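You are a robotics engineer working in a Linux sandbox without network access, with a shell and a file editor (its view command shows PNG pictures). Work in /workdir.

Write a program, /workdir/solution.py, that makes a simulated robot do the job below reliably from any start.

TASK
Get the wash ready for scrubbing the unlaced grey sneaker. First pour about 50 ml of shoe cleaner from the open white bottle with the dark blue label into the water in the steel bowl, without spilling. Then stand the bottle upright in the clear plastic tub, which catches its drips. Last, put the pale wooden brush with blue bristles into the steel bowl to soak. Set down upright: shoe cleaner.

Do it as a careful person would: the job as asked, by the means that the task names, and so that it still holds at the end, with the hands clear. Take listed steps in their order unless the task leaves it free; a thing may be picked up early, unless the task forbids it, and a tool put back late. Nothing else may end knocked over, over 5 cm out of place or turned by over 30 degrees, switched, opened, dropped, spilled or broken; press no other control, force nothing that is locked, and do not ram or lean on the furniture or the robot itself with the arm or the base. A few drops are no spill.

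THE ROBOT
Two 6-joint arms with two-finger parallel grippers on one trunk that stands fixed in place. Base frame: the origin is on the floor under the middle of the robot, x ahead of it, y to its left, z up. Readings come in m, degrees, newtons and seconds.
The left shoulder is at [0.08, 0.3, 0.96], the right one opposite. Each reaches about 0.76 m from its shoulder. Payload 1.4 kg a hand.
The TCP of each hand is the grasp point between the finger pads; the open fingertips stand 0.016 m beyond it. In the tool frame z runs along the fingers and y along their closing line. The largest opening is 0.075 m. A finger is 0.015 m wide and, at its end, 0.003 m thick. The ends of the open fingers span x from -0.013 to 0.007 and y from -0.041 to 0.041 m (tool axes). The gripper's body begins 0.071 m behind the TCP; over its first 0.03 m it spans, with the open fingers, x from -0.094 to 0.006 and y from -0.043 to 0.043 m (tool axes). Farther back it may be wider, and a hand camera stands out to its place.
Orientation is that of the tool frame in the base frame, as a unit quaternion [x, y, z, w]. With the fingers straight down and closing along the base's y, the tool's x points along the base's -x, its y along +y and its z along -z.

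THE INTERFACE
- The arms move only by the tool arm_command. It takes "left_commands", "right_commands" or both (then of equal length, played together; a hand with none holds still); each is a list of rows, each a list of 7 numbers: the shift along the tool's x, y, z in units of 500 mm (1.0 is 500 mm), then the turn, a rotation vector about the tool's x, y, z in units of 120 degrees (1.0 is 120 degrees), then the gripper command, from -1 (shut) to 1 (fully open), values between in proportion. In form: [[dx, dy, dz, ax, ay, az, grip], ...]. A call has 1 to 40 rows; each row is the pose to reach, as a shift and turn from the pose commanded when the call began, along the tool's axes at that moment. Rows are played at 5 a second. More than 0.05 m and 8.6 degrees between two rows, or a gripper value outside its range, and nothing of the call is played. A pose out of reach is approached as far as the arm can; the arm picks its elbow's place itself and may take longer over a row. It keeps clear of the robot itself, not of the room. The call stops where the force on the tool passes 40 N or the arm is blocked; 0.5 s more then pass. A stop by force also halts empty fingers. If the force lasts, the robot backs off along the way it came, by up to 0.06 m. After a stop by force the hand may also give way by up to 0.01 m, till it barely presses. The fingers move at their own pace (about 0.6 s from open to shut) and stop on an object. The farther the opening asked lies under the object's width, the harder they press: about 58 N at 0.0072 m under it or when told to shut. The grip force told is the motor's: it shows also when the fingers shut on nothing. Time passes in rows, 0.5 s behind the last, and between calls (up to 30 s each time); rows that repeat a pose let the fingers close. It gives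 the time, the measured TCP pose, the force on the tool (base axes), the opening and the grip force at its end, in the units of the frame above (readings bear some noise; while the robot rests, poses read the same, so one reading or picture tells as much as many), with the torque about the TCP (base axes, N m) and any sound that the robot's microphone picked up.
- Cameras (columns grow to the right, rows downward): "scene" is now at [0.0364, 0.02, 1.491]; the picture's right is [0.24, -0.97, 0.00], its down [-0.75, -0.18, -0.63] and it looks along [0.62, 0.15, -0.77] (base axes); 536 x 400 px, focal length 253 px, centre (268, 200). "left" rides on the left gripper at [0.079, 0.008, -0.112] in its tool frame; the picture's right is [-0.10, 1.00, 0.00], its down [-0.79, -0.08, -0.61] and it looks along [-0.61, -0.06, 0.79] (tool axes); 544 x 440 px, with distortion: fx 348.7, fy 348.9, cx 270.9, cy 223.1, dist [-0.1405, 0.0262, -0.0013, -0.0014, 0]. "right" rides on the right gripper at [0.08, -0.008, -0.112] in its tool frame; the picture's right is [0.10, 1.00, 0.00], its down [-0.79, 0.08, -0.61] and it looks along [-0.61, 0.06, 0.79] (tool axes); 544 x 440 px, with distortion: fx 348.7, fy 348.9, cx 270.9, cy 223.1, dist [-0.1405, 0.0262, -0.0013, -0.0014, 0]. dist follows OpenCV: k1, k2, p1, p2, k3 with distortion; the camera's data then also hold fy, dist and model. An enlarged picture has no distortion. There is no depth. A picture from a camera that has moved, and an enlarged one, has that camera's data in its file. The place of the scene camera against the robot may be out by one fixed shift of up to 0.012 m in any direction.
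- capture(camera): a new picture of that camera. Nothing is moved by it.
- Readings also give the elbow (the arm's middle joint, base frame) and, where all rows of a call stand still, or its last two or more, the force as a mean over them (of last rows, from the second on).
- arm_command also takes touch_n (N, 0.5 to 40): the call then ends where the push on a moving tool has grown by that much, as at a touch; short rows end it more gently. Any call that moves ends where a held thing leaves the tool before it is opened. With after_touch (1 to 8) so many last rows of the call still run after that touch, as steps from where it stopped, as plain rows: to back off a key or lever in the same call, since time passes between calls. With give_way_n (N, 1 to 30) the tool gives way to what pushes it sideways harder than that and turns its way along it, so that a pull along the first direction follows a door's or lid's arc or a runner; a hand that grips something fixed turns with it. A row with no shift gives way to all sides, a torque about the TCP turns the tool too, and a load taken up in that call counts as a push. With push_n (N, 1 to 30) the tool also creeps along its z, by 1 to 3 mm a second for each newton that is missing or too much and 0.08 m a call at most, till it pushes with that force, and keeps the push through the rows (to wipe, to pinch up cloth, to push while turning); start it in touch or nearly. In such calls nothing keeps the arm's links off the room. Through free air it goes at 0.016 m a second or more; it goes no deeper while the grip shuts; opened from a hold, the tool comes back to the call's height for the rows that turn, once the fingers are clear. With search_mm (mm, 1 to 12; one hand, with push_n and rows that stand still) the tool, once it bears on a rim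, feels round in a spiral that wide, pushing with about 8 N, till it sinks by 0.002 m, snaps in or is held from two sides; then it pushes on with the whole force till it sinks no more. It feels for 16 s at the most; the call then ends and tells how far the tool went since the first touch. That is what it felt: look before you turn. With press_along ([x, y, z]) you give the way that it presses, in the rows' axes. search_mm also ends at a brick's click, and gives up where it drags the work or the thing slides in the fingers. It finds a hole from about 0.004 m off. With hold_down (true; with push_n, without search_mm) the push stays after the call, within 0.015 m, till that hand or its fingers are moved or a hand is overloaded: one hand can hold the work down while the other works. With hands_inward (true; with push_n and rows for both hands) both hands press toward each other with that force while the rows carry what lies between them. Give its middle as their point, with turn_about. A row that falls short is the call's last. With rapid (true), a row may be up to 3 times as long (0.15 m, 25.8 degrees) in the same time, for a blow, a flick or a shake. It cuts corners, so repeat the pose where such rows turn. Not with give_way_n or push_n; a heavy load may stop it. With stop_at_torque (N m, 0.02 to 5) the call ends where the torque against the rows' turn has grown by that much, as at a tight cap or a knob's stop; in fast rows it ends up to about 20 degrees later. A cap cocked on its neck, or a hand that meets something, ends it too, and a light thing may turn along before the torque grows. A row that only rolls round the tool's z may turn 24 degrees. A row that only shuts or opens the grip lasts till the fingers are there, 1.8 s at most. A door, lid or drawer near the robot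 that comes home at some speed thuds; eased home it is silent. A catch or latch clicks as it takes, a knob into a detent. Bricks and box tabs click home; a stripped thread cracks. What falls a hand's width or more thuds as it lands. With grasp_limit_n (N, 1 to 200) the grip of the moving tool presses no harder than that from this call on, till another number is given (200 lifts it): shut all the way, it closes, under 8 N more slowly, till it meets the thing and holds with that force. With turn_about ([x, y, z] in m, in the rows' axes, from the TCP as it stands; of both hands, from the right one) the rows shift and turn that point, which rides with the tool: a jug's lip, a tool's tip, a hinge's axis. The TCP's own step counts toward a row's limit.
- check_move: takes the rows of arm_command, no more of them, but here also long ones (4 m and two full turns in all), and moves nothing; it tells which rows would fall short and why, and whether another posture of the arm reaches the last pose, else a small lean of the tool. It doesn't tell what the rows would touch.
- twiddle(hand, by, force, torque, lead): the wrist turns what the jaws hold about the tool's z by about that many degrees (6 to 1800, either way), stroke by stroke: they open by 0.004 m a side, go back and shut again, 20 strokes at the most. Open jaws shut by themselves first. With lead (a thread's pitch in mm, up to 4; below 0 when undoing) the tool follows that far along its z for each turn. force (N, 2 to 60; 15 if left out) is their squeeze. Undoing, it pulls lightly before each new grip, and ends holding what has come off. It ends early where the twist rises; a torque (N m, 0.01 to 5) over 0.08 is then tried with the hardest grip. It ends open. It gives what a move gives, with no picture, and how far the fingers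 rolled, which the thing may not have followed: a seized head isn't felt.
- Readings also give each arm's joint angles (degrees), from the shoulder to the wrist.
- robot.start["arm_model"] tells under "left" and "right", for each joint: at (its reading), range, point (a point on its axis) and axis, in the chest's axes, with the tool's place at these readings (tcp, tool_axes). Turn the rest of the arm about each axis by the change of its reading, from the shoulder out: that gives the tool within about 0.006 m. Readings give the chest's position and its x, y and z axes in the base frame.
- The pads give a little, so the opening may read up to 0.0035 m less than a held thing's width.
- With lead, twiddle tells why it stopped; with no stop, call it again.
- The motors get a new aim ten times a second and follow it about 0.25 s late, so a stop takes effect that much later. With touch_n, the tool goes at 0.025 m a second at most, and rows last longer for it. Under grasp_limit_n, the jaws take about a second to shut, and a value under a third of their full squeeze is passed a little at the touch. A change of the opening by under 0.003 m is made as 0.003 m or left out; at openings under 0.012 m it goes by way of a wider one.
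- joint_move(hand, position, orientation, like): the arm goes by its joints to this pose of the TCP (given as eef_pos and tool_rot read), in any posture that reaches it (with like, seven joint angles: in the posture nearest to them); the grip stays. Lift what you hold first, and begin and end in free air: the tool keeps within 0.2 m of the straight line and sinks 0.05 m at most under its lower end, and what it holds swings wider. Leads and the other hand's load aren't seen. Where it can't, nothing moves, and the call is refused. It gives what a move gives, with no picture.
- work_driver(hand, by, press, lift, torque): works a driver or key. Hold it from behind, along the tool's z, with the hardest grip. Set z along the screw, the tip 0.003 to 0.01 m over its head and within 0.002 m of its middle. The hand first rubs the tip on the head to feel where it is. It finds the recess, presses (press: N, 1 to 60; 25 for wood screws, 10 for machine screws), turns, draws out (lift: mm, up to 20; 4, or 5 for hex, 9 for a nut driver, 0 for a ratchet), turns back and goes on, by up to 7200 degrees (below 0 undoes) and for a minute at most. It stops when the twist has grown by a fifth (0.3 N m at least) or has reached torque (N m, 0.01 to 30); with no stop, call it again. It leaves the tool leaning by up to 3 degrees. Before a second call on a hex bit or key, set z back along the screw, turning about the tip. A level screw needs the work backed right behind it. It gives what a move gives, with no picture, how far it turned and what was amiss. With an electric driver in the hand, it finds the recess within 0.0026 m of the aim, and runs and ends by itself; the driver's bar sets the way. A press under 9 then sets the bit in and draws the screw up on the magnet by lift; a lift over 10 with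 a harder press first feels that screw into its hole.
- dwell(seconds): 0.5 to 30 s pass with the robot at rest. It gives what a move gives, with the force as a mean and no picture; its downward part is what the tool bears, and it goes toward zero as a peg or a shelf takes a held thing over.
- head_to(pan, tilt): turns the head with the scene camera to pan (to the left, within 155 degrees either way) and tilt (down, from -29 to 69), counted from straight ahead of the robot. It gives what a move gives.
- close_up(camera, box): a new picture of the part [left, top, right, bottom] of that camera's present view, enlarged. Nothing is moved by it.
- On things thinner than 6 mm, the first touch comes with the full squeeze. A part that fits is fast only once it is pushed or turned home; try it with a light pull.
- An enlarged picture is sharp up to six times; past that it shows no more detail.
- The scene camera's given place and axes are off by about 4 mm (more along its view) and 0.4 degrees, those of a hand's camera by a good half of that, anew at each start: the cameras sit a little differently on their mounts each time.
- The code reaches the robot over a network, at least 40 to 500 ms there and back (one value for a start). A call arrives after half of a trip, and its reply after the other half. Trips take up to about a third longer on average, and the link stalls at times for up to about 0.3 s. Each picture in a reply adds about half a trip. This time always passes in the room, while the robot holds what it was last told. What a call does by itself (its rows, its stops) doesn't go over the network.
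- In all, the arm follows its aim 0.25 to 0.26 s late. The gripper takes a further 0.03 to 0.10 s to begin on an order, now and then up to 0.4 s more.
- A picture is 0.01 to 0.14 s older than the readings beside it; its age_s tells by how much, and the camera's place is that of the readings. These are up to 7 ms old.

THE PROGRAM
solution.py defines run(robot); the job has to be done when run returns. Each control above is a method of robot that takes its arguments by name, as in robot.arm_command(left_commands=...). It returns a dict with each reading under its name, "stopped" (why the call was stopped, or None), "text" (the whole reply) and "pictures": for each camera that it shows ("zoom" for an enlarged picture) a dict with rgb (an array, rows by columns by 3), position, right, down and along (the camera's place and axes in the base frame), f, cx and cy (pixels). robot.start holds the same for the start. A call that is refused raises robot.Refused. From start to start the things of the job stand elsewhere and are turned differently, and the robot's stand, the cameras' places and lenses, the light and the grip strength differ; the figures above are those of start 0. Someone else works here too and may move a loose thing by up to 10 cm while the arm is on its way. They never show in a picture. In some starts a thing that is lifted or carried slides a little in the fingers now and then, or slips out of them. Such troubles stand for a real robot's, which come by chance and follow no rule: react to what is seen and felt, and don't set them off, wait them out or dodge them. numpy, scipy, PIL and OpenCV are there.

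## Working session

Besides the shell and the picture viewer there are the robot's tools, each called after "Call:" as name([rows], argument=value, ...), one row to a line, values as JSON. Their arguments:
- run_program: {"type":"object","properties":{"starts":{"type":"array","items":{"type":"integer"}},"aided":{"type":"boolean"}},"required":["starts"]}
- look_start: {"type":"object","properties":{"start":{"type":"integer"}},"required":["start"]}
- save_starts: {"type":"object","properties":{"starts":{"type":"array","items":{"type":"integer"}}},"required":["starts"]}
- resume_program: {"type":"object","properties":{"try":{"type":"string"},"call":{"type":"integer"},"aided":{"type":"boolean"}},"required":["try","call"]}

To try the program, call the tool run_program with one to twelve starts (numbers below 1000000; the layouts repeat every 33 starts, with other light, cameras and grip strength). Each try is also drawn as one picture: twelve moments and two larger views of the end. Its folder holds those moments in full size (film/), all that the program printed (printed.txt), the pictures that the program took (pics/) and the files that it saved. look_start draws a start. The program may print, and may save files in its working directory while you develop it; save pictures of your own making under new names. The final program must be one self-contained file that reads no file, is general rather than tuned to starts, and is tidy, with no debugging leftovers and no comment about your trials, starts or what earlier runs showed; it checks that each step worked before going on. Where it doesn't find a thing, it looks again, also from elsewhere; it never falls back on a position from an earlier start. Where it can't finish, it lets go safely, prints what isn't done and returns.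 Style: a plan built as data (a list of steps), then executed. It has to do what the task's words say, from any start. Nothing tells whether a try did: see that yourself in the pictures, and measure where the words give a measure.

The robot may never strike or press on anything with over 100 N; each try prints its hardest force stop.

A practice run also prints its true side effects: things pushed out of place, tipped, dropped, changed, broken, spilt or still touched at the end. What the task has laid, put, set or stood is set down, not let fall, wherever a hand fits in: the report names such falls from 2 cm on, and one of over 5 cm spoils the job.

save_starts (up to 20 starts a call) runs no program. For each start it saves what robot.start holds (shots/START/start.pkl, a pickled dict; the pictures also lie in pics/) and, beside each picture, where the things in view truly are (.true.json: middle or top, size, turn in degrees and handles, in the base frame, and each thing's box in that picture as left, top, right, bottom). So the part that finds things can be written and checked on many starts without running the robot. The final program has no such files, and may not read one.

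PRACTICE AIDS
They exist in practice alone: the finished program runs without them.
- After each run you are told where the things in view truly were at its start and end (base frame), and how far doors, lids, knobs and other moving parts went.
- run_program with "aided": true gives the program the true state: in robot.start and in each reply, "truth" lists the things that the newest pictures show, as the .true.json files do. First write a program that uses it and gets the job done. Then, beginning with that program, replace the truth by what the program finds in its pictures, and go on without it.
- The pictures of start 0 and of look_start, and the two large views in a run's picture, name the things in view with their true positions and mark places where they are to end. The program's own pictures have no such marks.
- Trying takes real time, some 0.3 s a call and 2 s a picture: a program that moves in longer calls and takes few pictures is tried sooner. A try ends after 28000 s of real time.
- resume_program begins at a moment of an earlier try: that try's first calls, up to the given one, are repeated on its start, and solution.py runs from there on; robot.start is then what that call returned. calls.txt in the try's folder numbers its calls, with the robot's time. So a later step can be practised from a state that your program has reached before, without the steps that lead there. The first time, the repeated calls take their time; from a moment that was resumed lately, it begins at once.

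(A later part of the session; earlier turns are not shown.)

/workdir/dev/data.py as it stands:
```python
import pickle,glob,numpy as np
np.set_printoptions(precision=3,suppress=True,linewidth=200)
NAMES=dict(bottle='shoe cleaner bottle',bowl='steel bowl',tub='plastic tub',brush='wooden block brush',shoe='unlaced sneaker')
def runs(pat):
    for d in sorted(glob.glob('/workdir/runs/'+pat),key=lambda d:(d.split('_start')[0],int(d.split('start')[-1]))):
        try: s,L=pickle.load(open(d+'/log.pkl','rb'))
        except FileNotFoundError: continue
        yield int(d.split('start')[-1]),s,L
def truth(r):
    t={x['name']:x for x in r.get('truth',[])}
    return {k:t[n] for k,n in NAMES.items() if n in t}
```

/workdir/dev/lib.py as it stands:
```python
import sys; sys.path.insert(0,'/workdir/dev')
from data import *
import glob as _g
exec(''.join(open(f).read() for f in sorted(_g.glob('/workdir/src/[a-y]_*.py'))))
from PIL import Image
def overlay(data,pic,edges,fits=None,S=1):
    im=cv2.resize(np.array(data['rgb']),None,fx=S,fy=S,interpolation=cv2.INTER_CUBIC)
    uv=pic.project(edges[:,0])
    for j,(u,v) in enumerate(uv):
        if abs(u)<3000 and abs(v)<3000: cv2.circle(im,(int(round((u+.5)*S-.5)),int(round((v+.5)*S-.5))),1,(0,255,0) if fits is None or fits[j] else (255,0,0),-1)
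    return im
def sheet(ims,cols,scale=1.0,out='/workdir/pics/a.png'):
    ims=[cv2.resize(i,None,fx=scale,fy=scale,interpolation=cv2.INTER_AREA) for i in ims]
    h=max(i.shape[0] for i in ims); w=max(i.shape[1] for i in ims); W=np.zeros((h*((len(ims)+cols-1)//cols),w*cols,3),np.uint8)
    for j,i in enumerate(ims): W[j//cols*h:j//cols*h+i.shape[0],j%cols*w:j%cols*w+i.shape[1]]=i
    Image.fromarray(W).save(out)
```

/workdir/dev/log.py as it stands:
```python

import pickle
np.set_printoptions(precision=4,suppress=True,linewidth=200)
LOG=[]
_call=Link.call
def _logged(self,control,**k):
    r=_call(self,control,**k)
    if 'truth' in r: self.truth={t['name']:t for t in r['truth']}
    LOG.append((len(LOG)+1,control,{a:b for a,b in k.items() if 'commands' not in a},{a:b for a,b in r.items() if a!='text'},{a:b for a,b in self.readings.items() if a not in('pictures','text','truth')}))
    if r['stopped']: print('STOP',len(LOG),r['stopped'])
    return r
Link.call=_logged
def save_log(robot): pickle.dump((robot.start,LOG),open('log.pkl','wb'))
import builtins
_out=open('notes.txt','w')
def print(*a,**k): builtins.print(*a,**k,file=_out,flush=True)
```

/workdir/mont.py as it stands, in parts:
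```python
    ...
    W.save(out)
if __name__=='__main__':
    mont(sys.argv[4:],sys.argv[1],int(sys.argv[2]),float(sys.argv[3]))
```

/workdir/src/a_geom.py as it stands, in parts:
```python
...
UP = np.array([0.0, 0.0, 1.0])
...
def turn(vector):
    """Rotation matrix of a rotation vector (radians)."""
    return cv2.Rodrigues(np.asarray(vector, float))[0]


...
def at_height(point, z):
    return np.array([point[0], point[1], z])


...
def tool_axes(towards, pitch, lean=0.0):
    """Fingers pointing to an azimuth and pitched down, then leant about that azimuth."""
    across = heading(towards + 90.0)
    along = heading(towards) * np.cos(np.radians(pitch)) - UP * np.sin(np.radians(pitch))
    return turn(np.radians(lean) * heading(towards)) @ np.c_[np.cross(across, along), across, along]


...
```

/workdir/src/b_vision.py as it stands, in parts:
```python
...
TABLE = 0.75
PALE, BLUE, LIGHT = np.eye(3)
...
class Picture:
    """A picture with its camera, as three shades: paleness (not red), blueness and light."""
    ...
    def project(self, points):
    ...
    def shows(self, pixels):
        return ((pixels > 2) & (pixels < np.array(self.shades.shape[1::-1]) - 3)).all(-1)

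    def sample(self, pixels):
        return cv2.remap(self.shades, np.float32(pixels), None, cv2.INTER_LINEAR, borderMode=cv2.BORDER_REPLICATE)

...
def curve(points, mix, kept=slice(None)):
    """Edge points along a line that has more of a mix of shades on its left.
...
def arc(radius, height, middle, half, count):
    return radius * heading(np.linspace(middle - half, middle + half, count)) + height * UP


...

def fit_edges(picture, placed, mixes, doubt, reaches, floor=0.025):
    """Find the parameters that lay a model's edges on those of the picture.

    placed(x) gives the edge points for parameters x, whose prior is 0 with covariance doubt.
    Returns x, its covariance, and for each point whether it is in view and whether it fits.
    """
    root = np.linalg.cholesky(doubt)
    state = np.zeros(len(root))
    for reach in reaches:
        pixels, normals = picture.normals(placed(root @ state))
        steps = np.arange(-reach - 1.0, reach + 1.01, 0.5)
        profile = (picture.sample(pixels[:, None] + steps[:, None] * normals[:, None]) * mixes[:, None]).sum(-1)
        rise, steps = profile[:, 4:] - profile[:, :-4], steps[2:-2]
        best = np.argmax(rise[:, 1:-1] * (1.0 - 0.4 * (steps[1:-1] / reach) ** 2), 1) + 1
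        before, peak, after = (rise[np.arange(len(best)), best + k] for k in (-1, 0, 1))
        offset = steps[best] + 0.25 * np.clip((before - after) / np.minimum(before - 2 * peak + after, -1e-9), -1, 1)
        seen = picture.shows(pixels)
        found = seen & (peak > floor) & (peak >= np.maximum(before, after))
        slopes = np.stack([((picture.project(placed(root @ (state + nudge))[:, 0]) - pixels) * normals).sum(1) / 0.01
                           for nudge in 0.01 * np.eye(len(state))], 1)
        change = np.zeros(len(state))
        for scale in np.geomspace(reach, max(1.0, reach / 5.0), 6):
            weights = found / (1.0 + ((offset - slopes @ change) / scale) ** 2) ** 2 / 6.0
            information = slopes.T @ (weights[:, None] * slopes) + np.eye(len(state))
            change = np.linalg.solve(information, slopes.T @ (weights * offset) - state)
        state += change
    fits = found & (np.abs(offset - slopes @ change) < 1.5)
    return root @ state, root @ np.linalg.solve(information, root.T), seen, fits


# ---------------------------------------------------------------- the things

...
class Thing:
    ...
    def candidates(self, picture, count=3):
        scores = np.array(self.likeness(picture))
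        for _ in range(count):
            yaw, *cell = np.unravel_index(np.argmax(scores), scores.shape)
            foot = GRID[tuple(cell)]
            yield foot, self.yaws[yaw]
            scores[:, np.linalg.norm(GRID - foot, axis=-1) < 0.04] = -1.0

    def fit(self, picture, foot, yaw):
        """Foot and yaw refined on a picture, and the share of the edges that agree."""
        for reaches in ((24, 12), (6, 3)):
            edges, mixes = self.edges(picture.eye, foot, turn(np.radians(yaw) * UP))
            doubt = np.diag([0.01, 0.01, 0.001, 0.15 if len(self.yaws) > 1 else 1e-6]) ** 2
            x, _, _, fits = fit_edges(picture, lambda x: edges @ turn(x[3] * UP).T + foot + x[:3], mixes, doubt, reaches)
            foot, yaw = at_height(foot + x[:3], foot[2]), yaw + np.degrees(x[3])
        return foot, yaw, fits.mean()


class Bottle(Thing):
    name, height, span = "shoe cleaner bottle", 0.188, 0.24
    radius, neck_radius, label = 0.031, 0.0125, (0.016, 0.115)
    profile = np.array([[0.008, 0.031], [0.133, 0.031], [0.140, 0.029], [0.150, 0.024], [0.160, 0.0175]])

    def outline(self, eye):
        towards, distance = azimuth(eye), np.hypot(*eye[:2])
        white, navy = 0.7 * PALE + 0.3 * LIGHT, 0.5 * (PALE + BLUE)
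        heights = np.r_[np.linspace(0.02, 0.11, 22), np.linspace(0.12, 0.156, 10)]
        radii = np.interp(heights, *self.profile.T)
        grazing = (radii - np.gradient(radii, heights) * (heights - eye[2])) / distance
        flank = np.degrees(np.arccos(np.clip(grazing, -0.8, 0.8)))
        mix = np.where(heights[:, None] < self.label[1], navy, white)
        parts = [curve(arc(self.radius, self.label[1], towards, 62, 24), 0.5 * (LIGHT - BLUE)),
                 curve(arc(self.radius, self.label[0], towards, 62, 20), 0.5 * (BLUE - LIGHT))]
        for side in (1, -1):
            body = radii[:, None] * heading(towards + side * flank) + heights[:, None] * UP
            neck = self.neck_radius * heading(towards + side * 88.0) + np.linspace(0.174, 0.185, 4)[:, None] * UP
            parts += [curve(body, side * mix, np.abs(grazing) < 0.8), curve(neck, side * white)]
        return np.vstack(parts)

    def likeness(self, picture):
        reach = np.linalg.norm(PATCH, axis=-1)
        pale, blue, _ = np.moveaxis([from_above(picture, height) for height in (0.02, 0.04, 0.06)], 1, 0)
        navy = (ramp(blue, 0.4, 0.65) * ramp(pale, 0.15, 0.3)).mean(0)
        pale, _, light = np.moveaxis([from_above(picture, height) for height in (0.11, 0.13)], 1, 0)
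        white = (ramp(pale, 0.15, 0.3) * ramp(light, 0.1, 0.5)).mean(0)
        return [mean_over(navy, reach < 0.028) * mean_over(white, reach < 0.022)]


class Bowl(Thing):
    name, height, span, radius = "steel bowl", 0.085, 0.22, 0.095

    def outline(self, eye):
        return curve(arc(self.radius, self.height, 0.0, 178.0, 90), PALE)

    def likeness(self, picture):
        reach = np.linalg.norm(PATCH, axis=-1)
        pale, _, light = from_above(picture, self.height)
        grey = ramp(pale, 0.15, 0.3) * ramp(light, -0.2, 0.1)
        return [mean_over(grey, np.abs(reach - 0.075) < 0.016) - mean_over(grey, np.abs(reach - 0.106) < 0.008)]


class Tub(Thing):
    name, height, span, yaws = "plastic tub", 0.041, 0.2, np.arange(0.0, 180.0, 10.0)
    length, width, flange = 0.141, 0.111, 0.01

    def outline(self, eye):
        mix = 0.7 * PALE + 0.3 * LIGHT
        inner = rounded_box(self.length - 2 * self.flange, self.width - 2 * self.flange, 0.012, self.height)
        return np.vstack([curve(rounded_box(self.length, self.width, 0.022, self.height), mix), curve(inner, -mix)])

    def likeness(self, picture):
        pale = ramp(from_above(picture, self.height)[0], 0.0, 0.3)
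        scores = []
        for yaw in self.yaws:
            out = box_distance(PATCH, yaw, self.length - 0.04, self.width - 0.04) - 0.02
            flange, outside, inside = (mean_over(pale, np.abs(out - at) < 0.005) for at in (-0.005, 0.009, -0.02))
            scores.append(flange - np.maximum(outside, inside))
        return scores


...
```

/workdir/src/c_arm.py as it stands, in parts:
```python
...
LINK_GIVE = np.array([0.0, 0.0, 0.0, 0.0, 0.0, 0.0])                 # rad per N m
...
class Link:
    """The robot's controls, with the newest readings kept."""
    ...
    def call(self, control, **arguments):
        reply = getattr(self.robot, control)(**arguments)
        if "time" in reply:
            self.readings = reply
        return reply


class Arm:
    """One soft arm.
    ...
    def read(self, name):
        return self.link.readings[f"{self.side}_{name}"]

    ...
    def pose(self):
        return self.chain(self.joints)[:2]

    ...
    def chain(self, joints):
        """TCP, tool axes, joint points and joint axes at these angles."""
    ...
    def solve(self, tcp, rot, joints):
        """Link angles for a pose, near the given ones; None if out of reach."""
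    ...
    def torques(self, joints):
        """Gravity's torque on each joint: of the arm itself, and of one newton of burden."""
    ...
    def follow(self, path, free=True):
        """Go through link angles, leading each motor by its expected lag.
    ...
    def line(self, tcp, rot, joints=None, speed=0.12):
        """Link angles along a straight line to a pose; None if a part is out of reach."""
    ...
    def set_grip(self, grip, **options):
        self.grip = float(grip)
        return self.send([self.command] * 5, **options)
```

View /workdir/pics/a.png

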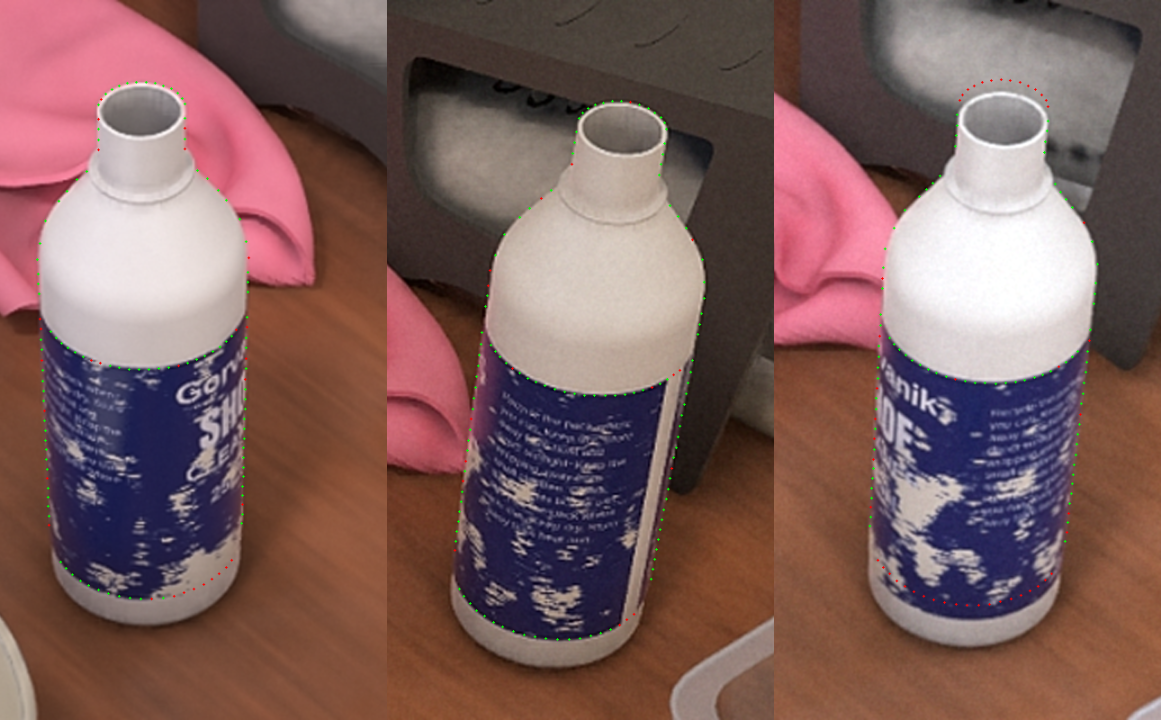

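```bash
cd /workdir; python3 - <<'E'
s=open('src/b_vision.py').read()
a=s.index('def fit_edges'); b=s.index('# ---------------------------------------------------------------- the things')
s=s[:a]+'''def best_shift(picture, pixels, normals, mixes, reach):
    """The shift of a whole outline, in pixels, that puts most of it on edges."""
    seen = picture.shows(pixels)
    if not seen.any():
        return np.zeros(2)
    pixels, normals, mixes = pixels[seen], normals[seen], mixes[seen]
    steps = np.arange(-reach, reach + 1.0, 2.0)
    shifts = np.stack(np.meshgrid(steps, steps), -1).reshape(-1, 1, 2)
    rise = ((picture.sample(pixels + shifts + 3 * normals) - picture.sample(pixels + shifts - 3 * normals)) * mixes).sum(-1)
    score = np.clip(rise / 0.25, -0.3, 1.0).mean(1) - 0.05 * (shifts[:, 0] ** 2).sum(1) / reach ** 2
    return shifts[np.argmax(score), 0]


def nearest_edges(picture, pixels, normals, mixes, reach):
    """For each point, how far along its normal the strongest edge lies, and whether there is one."""
    steps = np.arange(-reach - 1.0, reach + 1.01, 0.5)
    profile = (picture.sample(pixels[:, None] + steps[:, None] * normals[:, None]) * mixes[:, None]).sum(-1)
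    rise, steps = profile[:, 4:] - profile[:, :-4], steps[2:-2]
    best = np.argmax(rise[:, 1:-1] * (1.0 - 0.4 * (steps[1:-1] / reach) ** 2), 1) + 1
    before, peak, after = (rise[np.arange(len(best)), best + k] for k in (-1, 0, 1))
    offsets = steps[best] + 0.25 * np.clip((before - after) / np.minimum(before - 2 * peak + after, -1e-9), -1, 1)
    return offsets, (peak > 0.025) & (peak >= np.maximum(before, after))


def fit_edges(picture, placed, mixes, doubt, search=0, reaches=(8, 5, 3)):
    """Find the parameters that lay a model's edges on those of the picture.

    placed(x) gives the edge points for parameters x, whose prior is 0 with covariance doubt.
    With search, the outline is first shifted as a whole by up to so many pixels.
    Returns x, its covariance, and for each point whether it is in view and whether it fits.
    """
    root = np.linalg.cholesky(doubt)
    state = np.zeros(len(root))
    for reach in [None] * bool(search) + list(reaches):
        pixels, normals = picture.normals(placed(root @ state))
        seen = picture.shows(pixels)
        if reach is None:
            offsets, found = normals @ best_shift(picture, pixels, normals, mixes, search), True
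            scales = [10.0 * search]
        else:
            offsets, found = nearest_edges(picture, pixels, normals, mixes, reach)
            scales = np.geomspace(reach, max(1.0, reach / 5.0), 6)
        slopes = np.stack([((picture.project(placed(root @ (state + nudge))[:, 0]) - pixels) * normals).sum(1) / 0.01
                           for nudge in 0.01 * np.eye(len(state))], 1)
        change = np.zeros(len(state))
        for scale in scales:
            weights = (seen & found) / (1.0 + ((offsets - slopes @ change) / scale) ** 2) ** 2 / 6.0
            information = slopes.T @ (weights[:, None] * slopes) + np.eye(len(state))
            change = np.linalg.solve(information, slopes.T @ (weights * offsets) - state)
        state += change
    fits = seen & found & (np.abs(offsets - slopes @ change) < 1.5)
    return root @ state, root @ np.linalg.solve(information, root.T), seen, fits


'''+s[b:]
a=s.index('    def fit(self, picture, foot, yaw)'); b=s.index('class Bottle')
s=s[:a]+'''    def fit(self, picture, foot, yaw):
        """Foot and yaw refined on a picture, and the share of the edges that agree."""
        doubt = np.diag([0.02, 0.02, 0.003, 0.15 if len(self.yaws) > 1 else 1e-6]) ** 2
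        for search in (40, 0):
            edges, mixes = self.edges(picture.eye, foot, turn(np.radians(yaw) * UP))
            x, _, _, fits = fit_edges(picture, lambda x: edges @ turn(x[3] * UP).T + foot + x[:3], mixes, doubt, search)
            foot, yaw = foot + x[:3], yaw + np.degrees(x[3])
        return foot, yaw, fits.mean()


'''+s[b:]
s=s.replace('radius, neck_radius, label = 0.031, 0.0125, (0.016, 0.115)','radius, neck_radius, label = 0.0313, 0.0124, (0.017, 0.1167)')
s=s.replace('[[0.008, 0.031], [0.133, 0.031], [0.140, 0.029], [0.150, 0.024], [0.160, 0.0175]]','[[0.008, 0.0313], [0.134, 0.0313], [0.140, 0.030], [0.150, 0.0243], [0.160, 0.0174]]')
s=s.replace('''0.5 * (BLUE - LIGHT))]
''','''0.5 * (BLUE - LIGHT)),
                 curve(arc(self.neck_radius, self.height, towards + 180, 70, 8), np.sign(eye[2] - self.height) * white)]
''')
s=s.replace('0.085, 0.22, 0.095','0.085, 0.24, 0.0946').replace('0.141, 0.111, 0.01\n','0.142, 0.112, 0.0114\n').replace('0.012, self.height)','0.0163, self.height)')
open('src/b_vision.py','w').write(s)
E
cd dev; cat > v1.py <<'E'
from lib import *
ims=[]; E=[]
for i,s,L in runs('0[01][90]*'):
    T=truth(L[3][3]); D={k:L[5+j][3]['pictures']['zoom'] for j,k in enumerate(('bottle','bowl','tub','brush'))}; raised=0
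    for _ in range(2):
        f,y,sup=Bowl().fit(Picture(D['bowl'],raised),*next(Bowl().candidates(Picture(L[4][3]['pictures']['zoom'],raised)))); raised+=TABLE-f[2]
    wide=Picture(L[4][3]['pictures']['zoom'],raised); line=f'{i:3d} {raised*1e3:.1f}'; off=f-at_height(T['bowl']['centre'],TABLE); row=[]
    for j,(k,C) in enumerate(dict(bottle=Bottle,bowl=Bowl,tub=Tub,brush=Brush).items()):
        th=C(); cand=list(th.candidates(wide)); 
        p=Picture(D[k],raised)
        f,y,sup=th.fit(p,*cand[0]); tc=at_height(T[k]['centre'],TABLE)
        bad=max(th.fit(Picture(D[o],raised),at_height(T[o]['centre'],TABLE),30)[2] for o in D if o!=k)
        line+=f' | {k} {((f-tc-off)*1e3).round(0)} {((y-T[k]["yaw"]+90)%180-90) if j>1 else 0:.0f} s{sup:.2f}/{bad:.2f}'; row+=list((f-tc-off)*1e3)
    print(line); E.append(row)
print(np.mean(E,0).round(1),np.std(E,0).round(1))
E
time python3 v1.py
```

```text
  0 -2.1 | bottle [-1.  1. -2.] 0 s0.80/0.09 | bowl [ 0.  0. -0.] 0 s0.93/0.08 | tub [ 1.  2. -4.] 0 s0.94/0.10 | brush [ 2.  1. -4.] 0 s0.89/0.47
  2 -6.9 | bottle [ 1.  0. -4.] 0 s0.86/0.12 | bowl [-0. -0. -1.] 0 s0.82/0.08 | tub [-1.  2. -6.] -1 s0.83/0.10 | brush [ 1.  2. -6.] -0 s0.86/0.19
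  5 -11.8 | bottle [ 1.  2. -3.] 0 s0.80/0.09 | bowl [-0. -0. -1.] 0 s0.88/0.06 | tub [ 4.  3. -5.] -0 s0.90/0.06 | brush [ 3.  2. -4.] 0 s0.89/0.19
  1 -8.9 | bottle [-0.  1. -2.] 0 s0.77/0.08 | bowl [ 0.  0. -0.] 0 s0.93/0.10 | tub [ 1.  2. -4.] -0 s0.87/0.14 | brush [ 2.  2. -4.] -0 s0.79/0.30
  3 -3.3 | bottle [-2.  2. -1.] 0 s0.82/0.10 | bowl [ 0.  0. -0.] 0 s0.98/0.07 | tub [ 3.  1. -4.] -0 s0.90/0.11 | brush [ 3.  1. -4.] 0 s0.87/0.27
  7 -10.0 | bottle [ 1.  1. -4.] 0 s0.74/0.11 | bowl [-0. -0. -1.] 0 s0.84/0.12 | tub [ 1.  2. -5.] -0 s0.86/0.14 | brush [ 3.  2. -7.] -0 s0.91/0.29
  9 -12.4 | bottle [ 1.  2. -4.] 0 s0.90/0.12 | bowl [-0. -0. -1.] 0 s0.84/0.08 | tub [ 1.  3. -4.] 0 s0.91/0.09 | brush [ 2.  2. -6.] 0 s0.91/0.37
 12 -5.4 | bottle [-4. -0. -1.] 0 s0.89/0.11 | bowl [ 0.  0. -0.] 0 s0.87/0.12 | tub [-0.  0. -5.] 0 s0.90/0.20 | brush [ 0.  1. -5.] -0 s0.83/0.29
 13 -10.3 | bottle [-2.  1. -3.] 0 s0.88/0.12 | bowl [-0. -0. -1.] 0 s0.88/0.13 | tub [ 1.  2. -6.] -0 s0.86/0.16 | brush [ 1.  1. -5.] -0 s0.76/0.40
 16 -10.4 | bottle [ 1. -0. -4.] 0 s0.83/0.11 | bowl [-0. -0. -1.] 0 s0.87/0.06 | tub [ 1.  1. -6.] -0 s0.90/0.06 | brush [ 1.  1. -5.] -0 s0.84/0.27
 18 -5.2 | bottle [ 1.  1. -3.] 0 s0.73/0.10 | bowl [-0. -0. -0.] 0 s0.86/0.07 | tub [ 1.  2. -4.] 0 s0.87/0.10 | brush [ 1.  1. -4.] 0 s0.86/0.24
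 22 -9.7 | bottle [ 2.  1. -9.] 0 s0.84/0.14 | bowl [-1. -0. -4.] 0 s0.68/0.11 | tub [-1.  2. -6.] -0 s0.90/0.13 | brush [  1.   2. -10.] 0 s0.77/0.24
 26 -1.7 | bottle [-1.  0.  3.] 0 s0.66/0.11 | bowl [-1. -0.  0.] 0 s0.31/0.08 | tub [-5. -0.  5.] -0 s0.81/0.09 | brush [-3. -1.  3.] 0 s0.84/0.31
 27 -7.9 | bottle [-0.  3. -3.] 0 s0.85/0.07 | bowl [-0. -0. -0.] 0 s0.81/0.12 | tub [ 2.  3. -5.] 0 s0.86/0.14 | brush [ 2.  2. -6.] -0 s0.91/0.37
 31 -7.6 | bottle [ 1.  1. -2.] 0 s0.84/0.10 | bowl [ 0. -0. -0.] 0 s0.91/0.10 | tub [ 2.  1. -2.] 1 s0.86/0.17 | brush [ 3.  1. -4.] -0 s0.86/0.31
[-0.1  1.  -2.8 -0.1 -0.1 -0.8  0.7  1.7 -4.1  1.5  1.2 -4.7] [1.4 0.8 2.4 0.3 0.1 1.  2.  0.9 2.8 1.5 0.8 2.5]
real	0m22.289s
user	0m22.688s
sys	0m0.509s
```

```bash
cd /workdir; python3 - <<'E'
s=open('src/b_vision.py').read()
s=s.replace('0.085, 0.24, 0.0946','0.085, 0.24, 0.0954')
s=s.replace('''    def fit(self, picture, foot, yaw):''','''    def fit(self, picture, foot, yaw, height_doubt=0.003):''').replace('[0.02, 0.02, 0.003, 0.15','[0.02, 0.02, height_doubt, 0.15')
s=s.replace('''mixes, doubt, search)
            foot, yaw''','''mixes, doubt, search, (12, 8, 5, 3))
            foot, yaw''')
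open('src/b_vision.py','w').write(s)
s=open('dev/v1.py').read()
s=s.replace("raised)))); raised+=","raised))),0.02); raised+=").replace('range(2)','range(1)')
open('dev/v1.py','w').write(s)
E
cd dev; python3 v1.py
```

```text
  0 3.5 | bottle [-4.  0.  6.] 0 s0.75/0.12 | bowl [-0. -0.  4.] 0 s0.99/0.08 | tub [-3.  0.  5.] 0 s0.91/0.11 | brush [-1. -1.  2.] 0 s0.94/0.46
  2 -1.5 | bottle [-2. -1. -1.] 0 s0.78/0.13 | bowl [ 0.  0. -2.] 0 s0.76/0.08 | tub [-3. -0. -4.] -1 s0.85/0.09 | brush [-1.  0. -4.] -0 s0.94/0.23
  5 -6.3 | bottle [-1.  1. -5.] 0 s0.81/0.09 | bowl [-0. -0. -6.] 0 s0.88/0.04 | tub [ 1.  1. -7.] -0 s0.84/0.10 | brush [ 0. -0. -6.] 0 s0.97/0.29
  1 -3.5 | bottle [-3. -0. -1.] 0 s0.86/0.12 | bowl [ 0.  0. -4.] 0 s0.94/0.07 | tub [-2. -0. -3.] -0 s0.84/0.13 | brush [-1.  1. -4.] -0 s0.97/0.26
  3 2.2 | bottle [-4.  0.  5.] 0 s0.85/0.16 | bowl [-0. -0.  2.] 0 s0.98/0.08 | tub [-0. -0.  3.] -0 s0.90/0.08 | brush [-0. -1.  2.] 0 s0.94/0.27
  7 -4.5 | bottle [-2.  0. -4.] 0 s0.77/0.09 | bowl [-0.  0. -4.] 0 s0.79/0.12 | tub [-2.  1. -5.] -0 s0.83/0.11 | brush [ 0.  1. -7.] 0 s0.91/0.31
  9 -7.1 | bottle [-2. -0. -5.] 0 s0.90/0.11 | bowl [ 0.  0. -7.] 0 s0.82/0.07 | tub [-1.  0. -5.] 0 s0.91/0.18 | brush [-0.  0. -8.] 0 s0.89/0.34
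 12 0.2 | bottle [-6. -1.  3.] 0 s0.91/0.07 | bowl [-0. -0.  0.] 0 s0.88/0.11 | tub [-4. -1.  1.] 0 s0.91/0.18 | brush [-3. -1. -1.] -0 s0.87/0.21
 13 -4.9 | bottle [-4. -1. -3.] 0 s0.91/0.14 | bowl [-0. -0. -5.] 0 s0.88/0.12 | tub [-1. -0. -6.] -0 s0.84/0.16 | brush [ 0. -1. -8.] -0 s0.91/0.40
 16 -5.1 | bottle [-1. -1. -4.] 0 s0.85/0.14 | bowl [-0. -0. -5.] 0 s0.91/0.09 | tub [-1. -0. -6.] -0 s0.91/0.08 | brush [-1.  0. -6.] -0 s0.87/0.27
 18 0.3 | bottle [-2. -0.  2.] 0 s0.74/0.10 | bowl [0. 0. 0.] 0 s0.88/0.08 | tub [-2.  1.  1.] 0 s0.89/0.10 | brush [-1. -1. -1.] 0 s0.91/0.21
 22 -6.3 | bottle [ 1.  0. -7.] 0 s0.83/0.14 | bowl [-0. -0. -6.] 0 s0.70/0.09 | tub [-3.  1. -4.] -0 s0.82/0.11 | brush [-0.  1. -9.] 0 s0.89/0.29
 26 -12.6 | bottle [ -1.   1. -13.] 0 s0.74/0.06 | bowl [  0.   0. -13.] 0 s0.72/0.09 | tub [ -1.   2. -15.] -0 s0.76/0.11 | brush [ -0.   0. -15.] 0 s0.89/0.33
 27 -2.5 | bottle [-3.  1. -1.] 0 s0.85/0.08 | bowl [ 0.  0. -3.] 0 s0.76/0.11 | tub [-1.  0. -3.] 0 s0.89/0.14 | brush [ 0. -0. -5.] -0 s0.94/0.36
 31 -2.1 | bottle [-1. -0. -1.] 0 s0.81/0.13 | bowl [ 0.  0. -2.] 0 s0.93/0.14 | tub [-1. -1.  0.] 1 s0.86/0.16 | brush [ 1. -0. -4.] -0 s0.86/0.33
[-2.3 -0.1 -1.9  0.   0.  -3.3 -1.7  0.3 -3.2 -0.4 -0.1 -4.9] [1.6 0.8 4.8 0.1 0.1 4.  1.1 0.8 4.5 0.8 0.5 4.3]
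```

```bash
cd /workdir/dev; cat > v3.py <<'E'
from lib import *
class FakeRobot: pass
def mkarm(s,rd,side):
    r=FakeRobot(); r.start=s; l=Link(r); l.readings=rd; return Arm(l,side)
def camfit(arm,pic,things,doubt,search=60):
    x0=np.zeros(6); read_tcp,read_rot=arm.chain(arm.motors)[:2]
    for srch in (search,0):
        j=arm.joints+x0; tcp,rot=arm.chain(j)[:2]; eye=tcp+rot@read_rot.T@(pic.eye-read_tcp)
        E=[t.edges(eye,t.foot,turn(np.radians(t.yaw)*UP)) for t in things]
        pts=np.vstack([e+t.foot for (e,m),t in zip(E,things)]); mixes=np.vstack([m for e,m in E]); own=np.concatenate([[k]*len(m) for k,(e,m) in enumerate(E)])
        def placed(x):
            tcp,rot=arm.chain(j+x)[:2]; return (pts-tcp)@rot@read_rot.T+read_tcp
        x,C,seen,fits=fit_edges(pic,placed,mixes,doubt,srch,(16,12,8,5,3) if srch else (5,3)); x0=x0+x
    return x0,C,seen,fits,own,placed(x)
def truethings(T):
    out=[]
    for k,C in dict(bottle=Bottle,bowl=Bowl,tub=Tub,brush=Brush).items():
        t=C(); t.foot=at_height(T[k]['centre'],TABLE); t.yaw=T[k]['yaw']; out.append(t)
    return out
if __name__=='__main__':
  LINK_GIVE[:]=[0,0.002,0.002,0.005,0,0]
  ims=[]; rows=[]
  for i,s,L in runs('0[01][90]*'):
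    T=truth(L[3][3])
    for n,c,a,r,rd in L:
        if c=='capture' and a['camera']!='scene':
            side=a['camera']; arm=mkarm(s,rd,side); d=r['pictures'][side]; pic=Picture(d); T.update(truth(r))
            x,C,seen,fits,own,P=camfit(arm,pic,truethings(T),np.eye(6)*np.radians(1.5)**2)
            tcp,rot=arm.chain(arm.motors)[:2]; t2,r2=arm.chain(arm.joints+x)[:2]
            pitch=np.degrees(np.arcsin(-rot[2,2]))
            if pitch>30: print(i,n,side,f'p{pitch:.0f}',[f'{fits[own==k].sum()}/{seen[own==k].sum()}' for k in range(4)],'dq',np.degrees(arm.joints+x-arm.motors).round(1),'sd',np.degrees(np.sqrt(np.diag(C))).round(1),'dp',((t2-tcp)*1e3).round(0),'tq',arm.torques(arm.motors)[0][1:4].round(1))
            if i in(0,3) and len(ims)<12: ims.append(overlay(d,pic,P,fits))
  sheet(ims,4,0.72)
E
time python3 v3.py
```

```text
0 12 right p35 ['68/88', '28/37', '0/0', '0/0'] dq [ 0.8 -2.5  0.3  0.8  0.4 -0.9] sd [0.5 0.5 1.  1.1 1.1 0.5] dp [-6.  3. 20.] tq [11.4  6.8  1.6]
0 19 right p60 ['75/124', '37/90', '87/131', '63/70'] dq [ 1.4 -3.1  2.  -1.5  1.4 -0.1] sd [0.2 0.3 0.8 0.7 0.4 0.2] dp [-5.  5. 15.] tq [10.4  6.4  1.1]
0 21 right p60 ['22/124', '38/90', '27/45', '62/70'] dq [ 1.3 -2.4  1.2 -0.5  2.1 -1.1] sd [0.2 0.4 0.9 0.8 0.4 0.3] dp [-3.  4. 14.] tq [11.7  6.2  1. ]
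0 25 left p35 ['60/87', '0/0', '105/140', '0/0'] dq [-0.3 -0.2  0.2  0.5 -1.1 -1.6] sd [0.3 0.5 0.8 0.9 0.7 0.4] dp [-2.  2. -1.] tq [10.3  6.9  1.6]
2 12 right p35 ['49/94', '23/45', '0/0', '0/0'] dq [ 0.2 -0.2 -0.2 -0.7 -0.  -0.6] sd [0.5 0.5 0.9 0.9 1.  0.4] dp [2. 3. 6.] tq [10.3  6.7  1.6]
2 19 right p73 ['85/124', '61/90', '48/63', '62/69'] dq [ 1.5 -0.5  0.7 -1.7  2.2  1.4] sd [0.2 0.4 0.7 0.6 0.2 0.2] dp [-0.  8.  1.] tq [10.6  6.   0.7]
2 21 right p73 ['16/124', '31/90', '0/0', '62/70'] dq [ 1.1 -0.2  0.2 -1.3  1.4  1. ] sd [0.3 0.5 0.9 0.8 0.6 0.3] dp [1. 7. 1.] tq [11.2  5.9  0.7]
2 25 left p35 ['59/80', '0/0', '99/110', '0/0'] dq [ 0.9  0.3 -0.4 -0.4  1.9 -0.6] sd [0.3 0.5 0.8 0.9 0.6 0.4] dp [ 2. -2.  2.] tq [8.  6.8 1.6]
5 12 right p36 ['43/101', '22/45', '0/0', '0/0'] dq [ 0.7  0.3 -0.7  0.4  0.9 -2.2] sd [0.5 0.5 0.9 0.9 1.  0.4] dp [0. 3. 2.] tq [10.9  6.8  1.6]
5 19 right p79 ['39/124', '29/90', '69/99', '54/70'] dq [ 0.8 -0.1  0.  -0.6  1.4 -1.4] sd [0.3 0.4 0.8 0.6 0.3 0.3] dp [1. 2. 0.] tq [10.7  5.8  0.5]
5 21 right p79 ['41/117', '42/90', '18/25', '60/70'] dq [ 1.4  0.3 -0.5 -0.2  2.3 -0.8] sd [0.2 0.3 0.6 0.5 0.3 0.3] dp [ 0.  5. -0.] tq [11.1  5.8  0.5]
5 25 left p35 ['53/77', '0/0', '36/44', '0/0'] dq [ 0.6 -0.2  0.  -1.1  1.4  3.1] sd [0.5 0.7 1.  1.1 0.9 0.5] dp [ 2. -5.  5.] tq [8.6 6.8 1.6]
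1 12 left p35 ['60/101', '0/0', '51/65', '0/0'] dq [-1.1  0.2  1.1  1.9 -1.9  1. ] sd [0.4 0.7 1.1 1.  0.8 0.5] dp [ -8.   8. -16.] tq [11.7  6.9  1.6]
3 12 right p35 ['88/124', '11/19', '0/0', '0/0'] dq [-0.2  1.8 -0.2  0.4  0.8 -0.1] sd [0.5 0.4 0.9 1.  0.9 0.5] dp [  1.  -4. -16.] tq [9.8 6.7 1.6]
3 19 right p85 ['18/124', '46/90', '0/0', '57/70'] dq [-0.   1.3 -0.5  1.7  2.  -0.1] sd [0.3 0.5 0.9 0.7 0.4 0.4] dp [ 0. -8. -5.] tq [10.5  5.6  0.3]
3 21 right p85 ['0/0', '42/90', '0/0', '62/70'] dq [ 0.6  1.1 -0.3  1.8  3.   0.7] sd [0.4 0.5 0.9 0.8 0.6 0.5] dp [-2. -8. -4.] tq [10.6  5.6  0.3]
3 25 left p35 ['57/69', '0/0', '69/80', '0/0'] dq [ 2.  -0.7 -0.8 -1.1  3.7 -2.3] sd [0.3 0.6 1.  1.  0.7 0.4] dp [ 2. -8. 16.] tq [10.3  6.9  1.6]
7 12 right p35 ['87/124', '9/13', '0/0', '0/0'] dq [-0.5  2.1 -0.3  0.6 -0.3  1.7] sd [0.4 0.4 1.  1.  0.9 0.5] dp [  0.  -4. -20.] tq [11.7  6.9  1.6]
7 19 right p77 ['19/124', '38/90', '77/93', '59/70'] dq [-0.9  1.7 -0.9  2.2  0.5  0.9] sd [0.2 0.5 0.9 0.7 0.3 0.3] dp [-1. -9. -8.] tq [10.7  5.9  0.6]
7 21 right p77 ['0/0', '32/90', '9/11', '62/70'] dq [-0.3  0.9  0.2  1.4  1.   1.4] sd [0.3 0.5 1.  0.8 0.5 0.4] dp [-4. -8. -7.] tq [11.1  5.9  0.6]
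9 12 right p35 ['68/99', '17/27', '0/0', '0/0'] dq [ 0.1  0.8 -0.5 -0.2  0.6  1.7] sd [0.5 0.4 1.  1.  1.  0.4] dp [ 2.  2. -4.] tq [11.6  6.8  1.6]
9 19 right p58 ['90/124', '36/52', '102/120', '65/70'] dq [ 0.7  0.4  0.2 -0.7  1.6  2.5] sd [0.2 0.3 0.5 0.5 0.3 0.2] dp [-0.  3. -3.] tq [10.3  6.4  1.1]
9 21 right p59 ['84/124', '25/90', '40/46', '60/70'] dq [ 0.7  0.1  0.4 -0.6  1.6  2.6] sd [0.2 0.2 0.5 0.5 0.3 0.2] dp [-2.  3. -3.] tq [11.7  6.2  1. ]
9 25 left p35 ['61/79', '0/0', '69/89', '0/0'] dq [-0.2 -0.6 -0.1  0.  -1.6  0.7] sd [0.4 0.6 0.9 0.9 0.7 0.4] dp [-1. -3.  5.] tq [7.8 6.8 1.6]
12 12 right p35 ['67/102', '0/0', '0/0', '0/0'] dq [ 0.5  0.6 -0.4 -0.3  1.4 -2.3] sd [0.5 0.5 1.  1.2 1.2 0.9] dp [ 2.  0. -2.] tq [12.1  6.9  1.6]
12 19 right p82 ['41/124', '38/78', '69/140', '63/70'] dq [ 1.   0.3 -0.5 -0.   1.8 -2.2] sd [0.1 0.4 0.8 0.7 0.2 0.2] dp [2. 1. 0.] tq [10.8  5.7  0.5]
12 21 right p82 ['31/108', '33/90', '62/72', '58/70'] dq [ 1.2  0.2 -0.3 -0.2  2.  -2.1] sd [0.1 0.4 0.7 0.6 0.2 0.2] dp [2. 2. 0.] tq [11.1  5.7  0.4]
13 12 left p35 ['66/92', '0/0', '65/73', '0/0'] dq [ 0.   1.7 -0.4  0.5  0.5 -0.7] sd [0.5 0.5 1.  1.  0.9 0.5] dp [  1.   2. -13.] tq [9.3 6.9 1.6]
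16 12 right p35 ['63/102', '23/38', '0/0', '0/0'] dq [ 0.  -0.5  0.3  0.5 -0.1 -3.4] sd [0.5 0.5 1.  1.1 1.  0.5] dp [-1. -3.  0.] tq [10.3  6.7  1.6]
16 19 right p85 ['5/124', '65/90', '56/66', '64/70'] dq [ 0.3 -0.6  0.7 -0.6  0.4 -2.5] sd [0.3 0.4 0.7 0.5 0.4 0.4] dp [ 0. -1.  1.] tq [10.6  5.6  0.3]
16 21 right p85 ['30/46', '32/90', '12/13', '66/70'] dq [ 0.4 -0.4  0.5 -0.5  0.8 -2.5] sd [0.2 0.3 0.6 0.5 0.3 0.3] dp [ 2. -0.  1.] tq [10.6  5.6  0.3]
16 25 left p36 ['60/95', '0/0', '47/55', '0/0'] dq [-0.5 -0.7  0.7  1.9 -2.  -0.6] sd [0.5 0.7 1.  1.  0.9 0.5] dp [-9.  2. -5.] tq [7.3 6.8 1.6]
18 12 right p35 ['66/115', '50/62', '13/15', '6/7'] dq [-0.3  0.   0.8  1.2  0.8 -0.2] sd [0.4 0.3 0.6 0.8 0.7 0.3] dp [-3. -9. -9.] tq [10.2  6.8  1.6]
18 19 right p48 ['74/124', '50/64', '65/96', '57/70'] dq [ 0.4 -0.1  0.5  1.4  1.9  0.4] sd [0.3 0.2 0.5 0.5 0.5 0.3] dp [-5. -6. -5.] tq [10.6  6.5  1.4]
18 21 right p48 ['73/124', '43/90', '28/37', '57/70'] dq [-0.3  0.2 -0.4  2.5  1.1 -0.2] sd [0.2 0.3 0.6 0.6 0.5 0.3] dp [-4. -9. -5.] tq [12.3  6.4  1.3]
18 25 left p35 ['76/93', '4/12', '115/140', '22/24'] dq [-0.5  1.6 -0.3  0.7  0.7  1.1] sd [0.3 0.5 0.7 0.7 0.4 0.3] dp [  2.   5. -12.] tq [7.1 6.8 1.6]
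22 12 right p35 ['61/91', '31/45', '4/46', '0/0'] dq [ 1.3 -1.7  0.1 -0.2  1.1 -5.4] sd [0.5 0.5 0.9 0.9 1.  0.5] dp [-2.  3. 14.] tq [8.8 6.7 1.6]
22 19 right p83 ['79/124', '57/90', '64/140', '57/70'] dq [ 2.2 -1.8  1.1 -1.9  2.1 -3.6] sd [0.2 0.5 0.9 0.7 0.3 0.3] dp [0. 8. 8.] tq [10.8  5.7  0.4]
22 21 right p83 ['11/124', '15/90', '36/140', '56/70'] dq [ 1.2 -0.4 -0.6 -1.   1.1 -2.8] sd [0.2 0.4 0.8 0.7 0.3 0.3] dp [5. 7. 6.] tq [11.   5.7  0.4]
22 25 left p35 ['56/103', '18/23', '71/140', '0/0'] dq [-0.4  2.7 -0.5  1.7  1.2  0.7] sd [0.3 0.5 0.5 0.6 0.5 0.3] dp [  1.   7. -21.] tq [7.1 6.8 1.6]
26 12 right p35 ['62/124', '5/39', '16/27', '0/0'] dq [-1.1  1.1  1.   1.4 -0.8  0.5] sd [0.5 0.5 1.1 1.  1.  0.4] dp [ -4. -11. -22.] tq [12.1  6.9  1.6]
26 19 right p53 ['66/124', '23/90', '38/58', '59/70'] dq [-2.2  2.  -1.   2.7 -2.6 -0.1] sd [0.2 0.3 0.7 0.8 0.3 0.3] dp [ -1. -14. -15.] tq [10.5  6.5  1.3]
26 21 right p53 ['22/124', '23/90', '0/0', '52/70'] dq [-1.8  0.7  0.6  1.6 -1.5  0.9] sd [0.2 0.4 0.9 1.  0.5 0.3] dp [ -5. -14. -11.] tq [12.   6.4  1.2]
26 25 left p35 ['68/85', '0/0', '98/140', '0/0'] dq [-0.6  0.7 -0.2  0.3 -1.   2.2] sd [0.2 0.5 0.9 0.9 0.5 0.4] dp [ 1.  1. -6.] tq [11.1  6.9  1.6]
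27 12 right p35 ['84/106', '0/0', '0/0', '0/0'] dq [ 0.5  0.9 -0.4  0.1  1.3 -2.1] sd [0.5 0.5 1.  1.1 1.2 0.9] dp [ 1. -0. -7.] tq [11.3  6.8  1.6]
27 19 right p51 ['65/124', '34/54', '57/66', '63/70'] dq [-0.1  1.9 -3.   2.7  0.8 -2.7] sd [0.2 0.3 0.6 0.6 0.4 0.2] dp [ 5. -3. -3.] tq [10.5  6.5  1.3]
27 21 right p50 ['73/99', '16/83', '6/24', '52/70'] dq [ 0.1  1.4 -1.5  0.5  0.7 -1.9] sd [0.2 0.3 0.8 0.9 0.4 0.3] dp [ 5. -0. -5.] tq [12.1  6.4  1.2]
27 25 left p34 ['65/90', '0/0', '23/26', '0/0'] dq [-1.   1.3  0.5  0.1 -0.7  3.8] sd [0.5 0.6 1.1 1.  1.  0.5] dp [  2.   6. -17.] tq [12.   6.9  1.6]
31 12 right p35 ['64/100', '18/29', '0/0', '0/0'] dq [ 0.  -0.9  0.3  0.9  0.5 -1.2] sd [0.4 0.5 1.  1.1 1.  0.4] dp [-3. -3.  4.] tq [12.5  6.9  1.6]
31 19 right p61 ['63/124', '39/57', '103/140', '62/70'] dq [ 0.3 -1.   0.5  0.   1.2 -0.7] sd [0.2 0.3 0.6 0.5 0.3 0.3] dp [-2. -2.  5.] tq [10.4  6.3  1.1]
31 21 right p61 ['65/124', '32/90', '109/132', '65/70'] dq [ 0.2 -1.   0.7 -0.2  1.2 -0.6] sd [0.1 0.2 0.5 0.5 0.3 0.2] dp [-0. -2.  4.] tq [11.6  6.2  1. ]
31 25 left p35 ['56/75', '0/0', '91/124', '0/0'] dq [-0.2  0.2  0.  -1.1 -1.5 -0.7] sd [0.3 0.5 0.9 0.8 0.6 0.3] dp [ 3. -2.  1.] tq [11.9  6.9  1.6]
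real	0m8.837s
user	0m9.140s
sys	0m0.694s
```

View /workdir/pics/a.png

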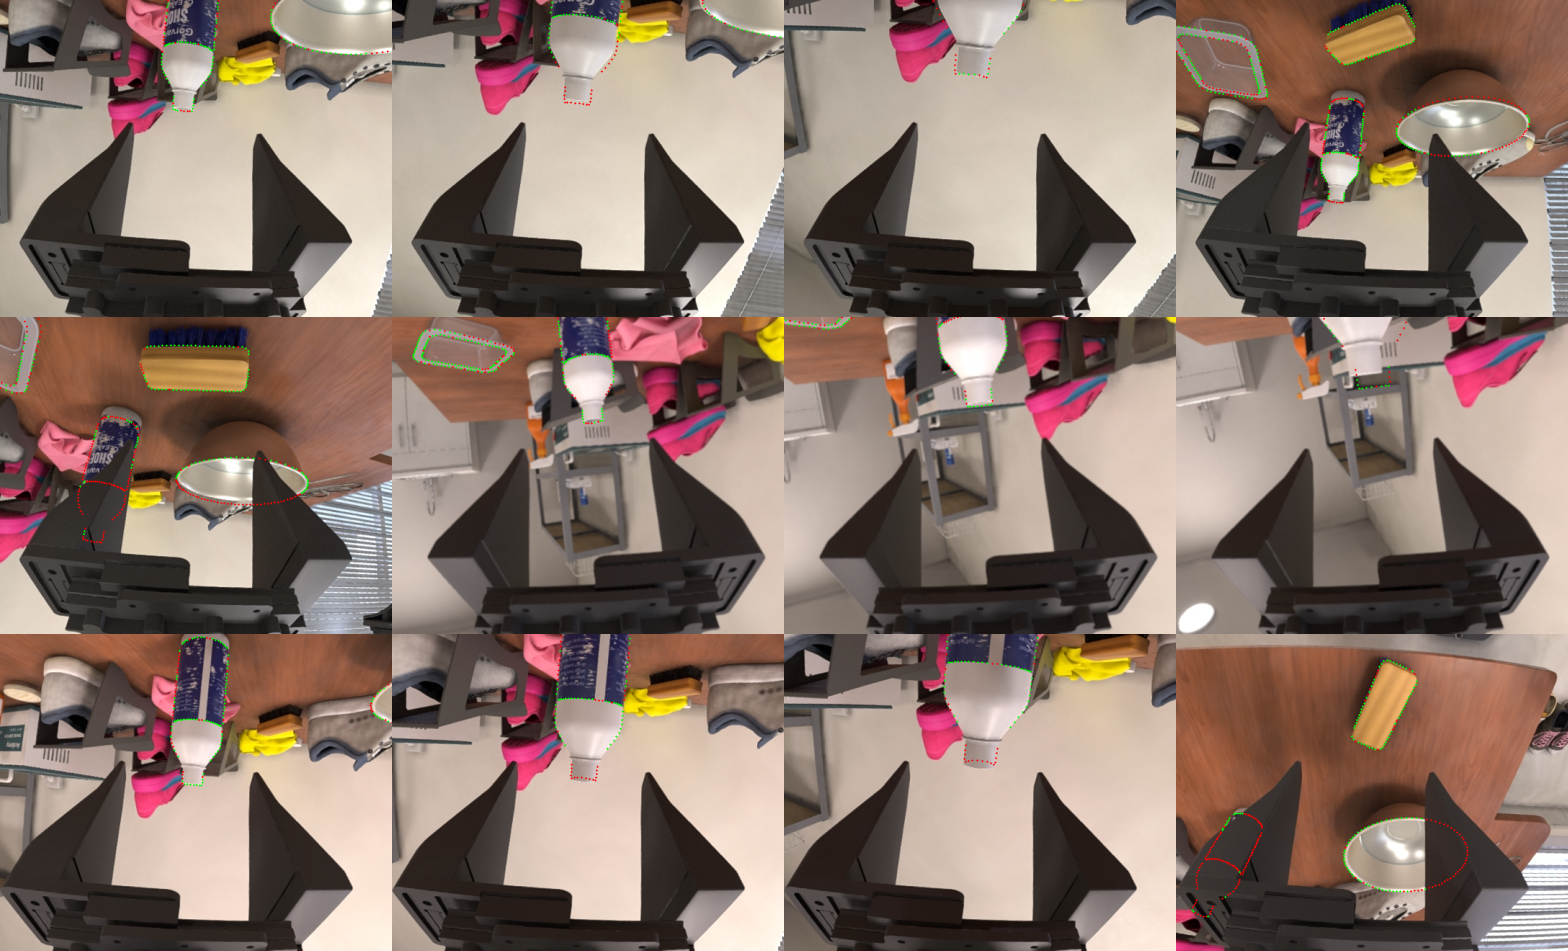

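```bash
cd /workdir; cat > dev/e7.py <<'E'
def run(robot):
    link=Link(robot); R=Arm(link,'right'); L=Arm(link,'left')
    def zoom(p,size):
        c=scene; d=np.array(p)-c['position']; z=d@c['along']; u=c['cx']+c['f']*(d@c['right'])/z; v=c['cy']+c['f']*(d@c['down'])/z
        hh=c['f']*size/z/2; w=hh*1.34
        return link.call('close_up',camera='scene',box=[float(u-w),float(v-hh),float(u+w),float(v+hh)])
    def go(a,p,r):
        path=a.line(np.array(p,float),r)
        if path is None: print('no reach'); return False
        a.follow(path); return True
    try:
        link.call('head_to',pan=3,tilt=50)
        go(L,[0.30,0.42,0.97],tool_axes(25,88))
        scene=link.call('capture',camera='scene')['pictures']['scene']
        for p,r in (([0.62,-0.05,1.02],tool_axes(24,25)),([0.62,0.0,1.05],tool_axes(45,22,-90)),([0.60,-0.05,1.02],tool_axes(0,22,80)),([0.45,-0.1,0.95],tool_axes(80,88))):
            if go(R,p,r): zoom(R.pose[0]+R.pose[1]@[-0.02,0,-0.1],0.32)
        link.call('capture',camera='right')
        R.set_grip(-1); link.call('capture',camera='right')
    finally: save_log(robot)
E
cat src/a_geom.py src/c_arm.py dev/log.py dev/e7.py > solution.py
```

```text
(no output)
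```

Call:
run_program(starts=[12], aided=true)

```text
start 12: the program ran to its end; ended at 32 s after 13 calls; force stops 0; side effects: none; picture: runs/011_start12/film.png
truly, at the start (base frame, m): shoe cleaner bottle middle [0.805, -0.109, 0.844], turned 140.0 degrees; steel bowl middle [0.524, 0.115, 0.793], turned 62.0 degrees; plastic tub middle [0.73, -0.22, 0.77], turned -49.0 degrees; wooden block brush middle [0.471, -0.144, 0.772], turned 31.0 degrees; shoelace middle [0.501, 0.408, 0.752]; unlaced sneaker middle [0.684, 0.279, 0.814], turned 157.0 degrees
truly, at the end (base frame, m): shoe cleaner bottle middle [0.805, -0.109, 0.844], turned 140.0 degrees; steel bowl middle [0.524, 0.115, 0.793], turned 62.0 degrees; plastic tub middle [0.73, -0.22, 0.77], turned -49.0 degrees; wooden block brush middle [0.471, -0.144, 0.772], turned 31.0 degrees; shoelace middle [0.501, 0.408, 0.752]; unlaced sneaker middle [0.684, 0.279, 0.814], turned 157.0 degrees; microfibre cloth middle [0.931, 0.016, 0.762], its own corners [[0.921, -0.07, 0.757], [0.896, 0.069, 0.768], [0.997, 0.115, 0.752], [0.852, 0.062, 0.768]], 44% lying open; shoe stacker middle [0.98, -0.144, 0.824], turned -47.0 degrees; horsehair brush middle [0.861, 0.197, 0.771], turned 1.0 degrees
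```

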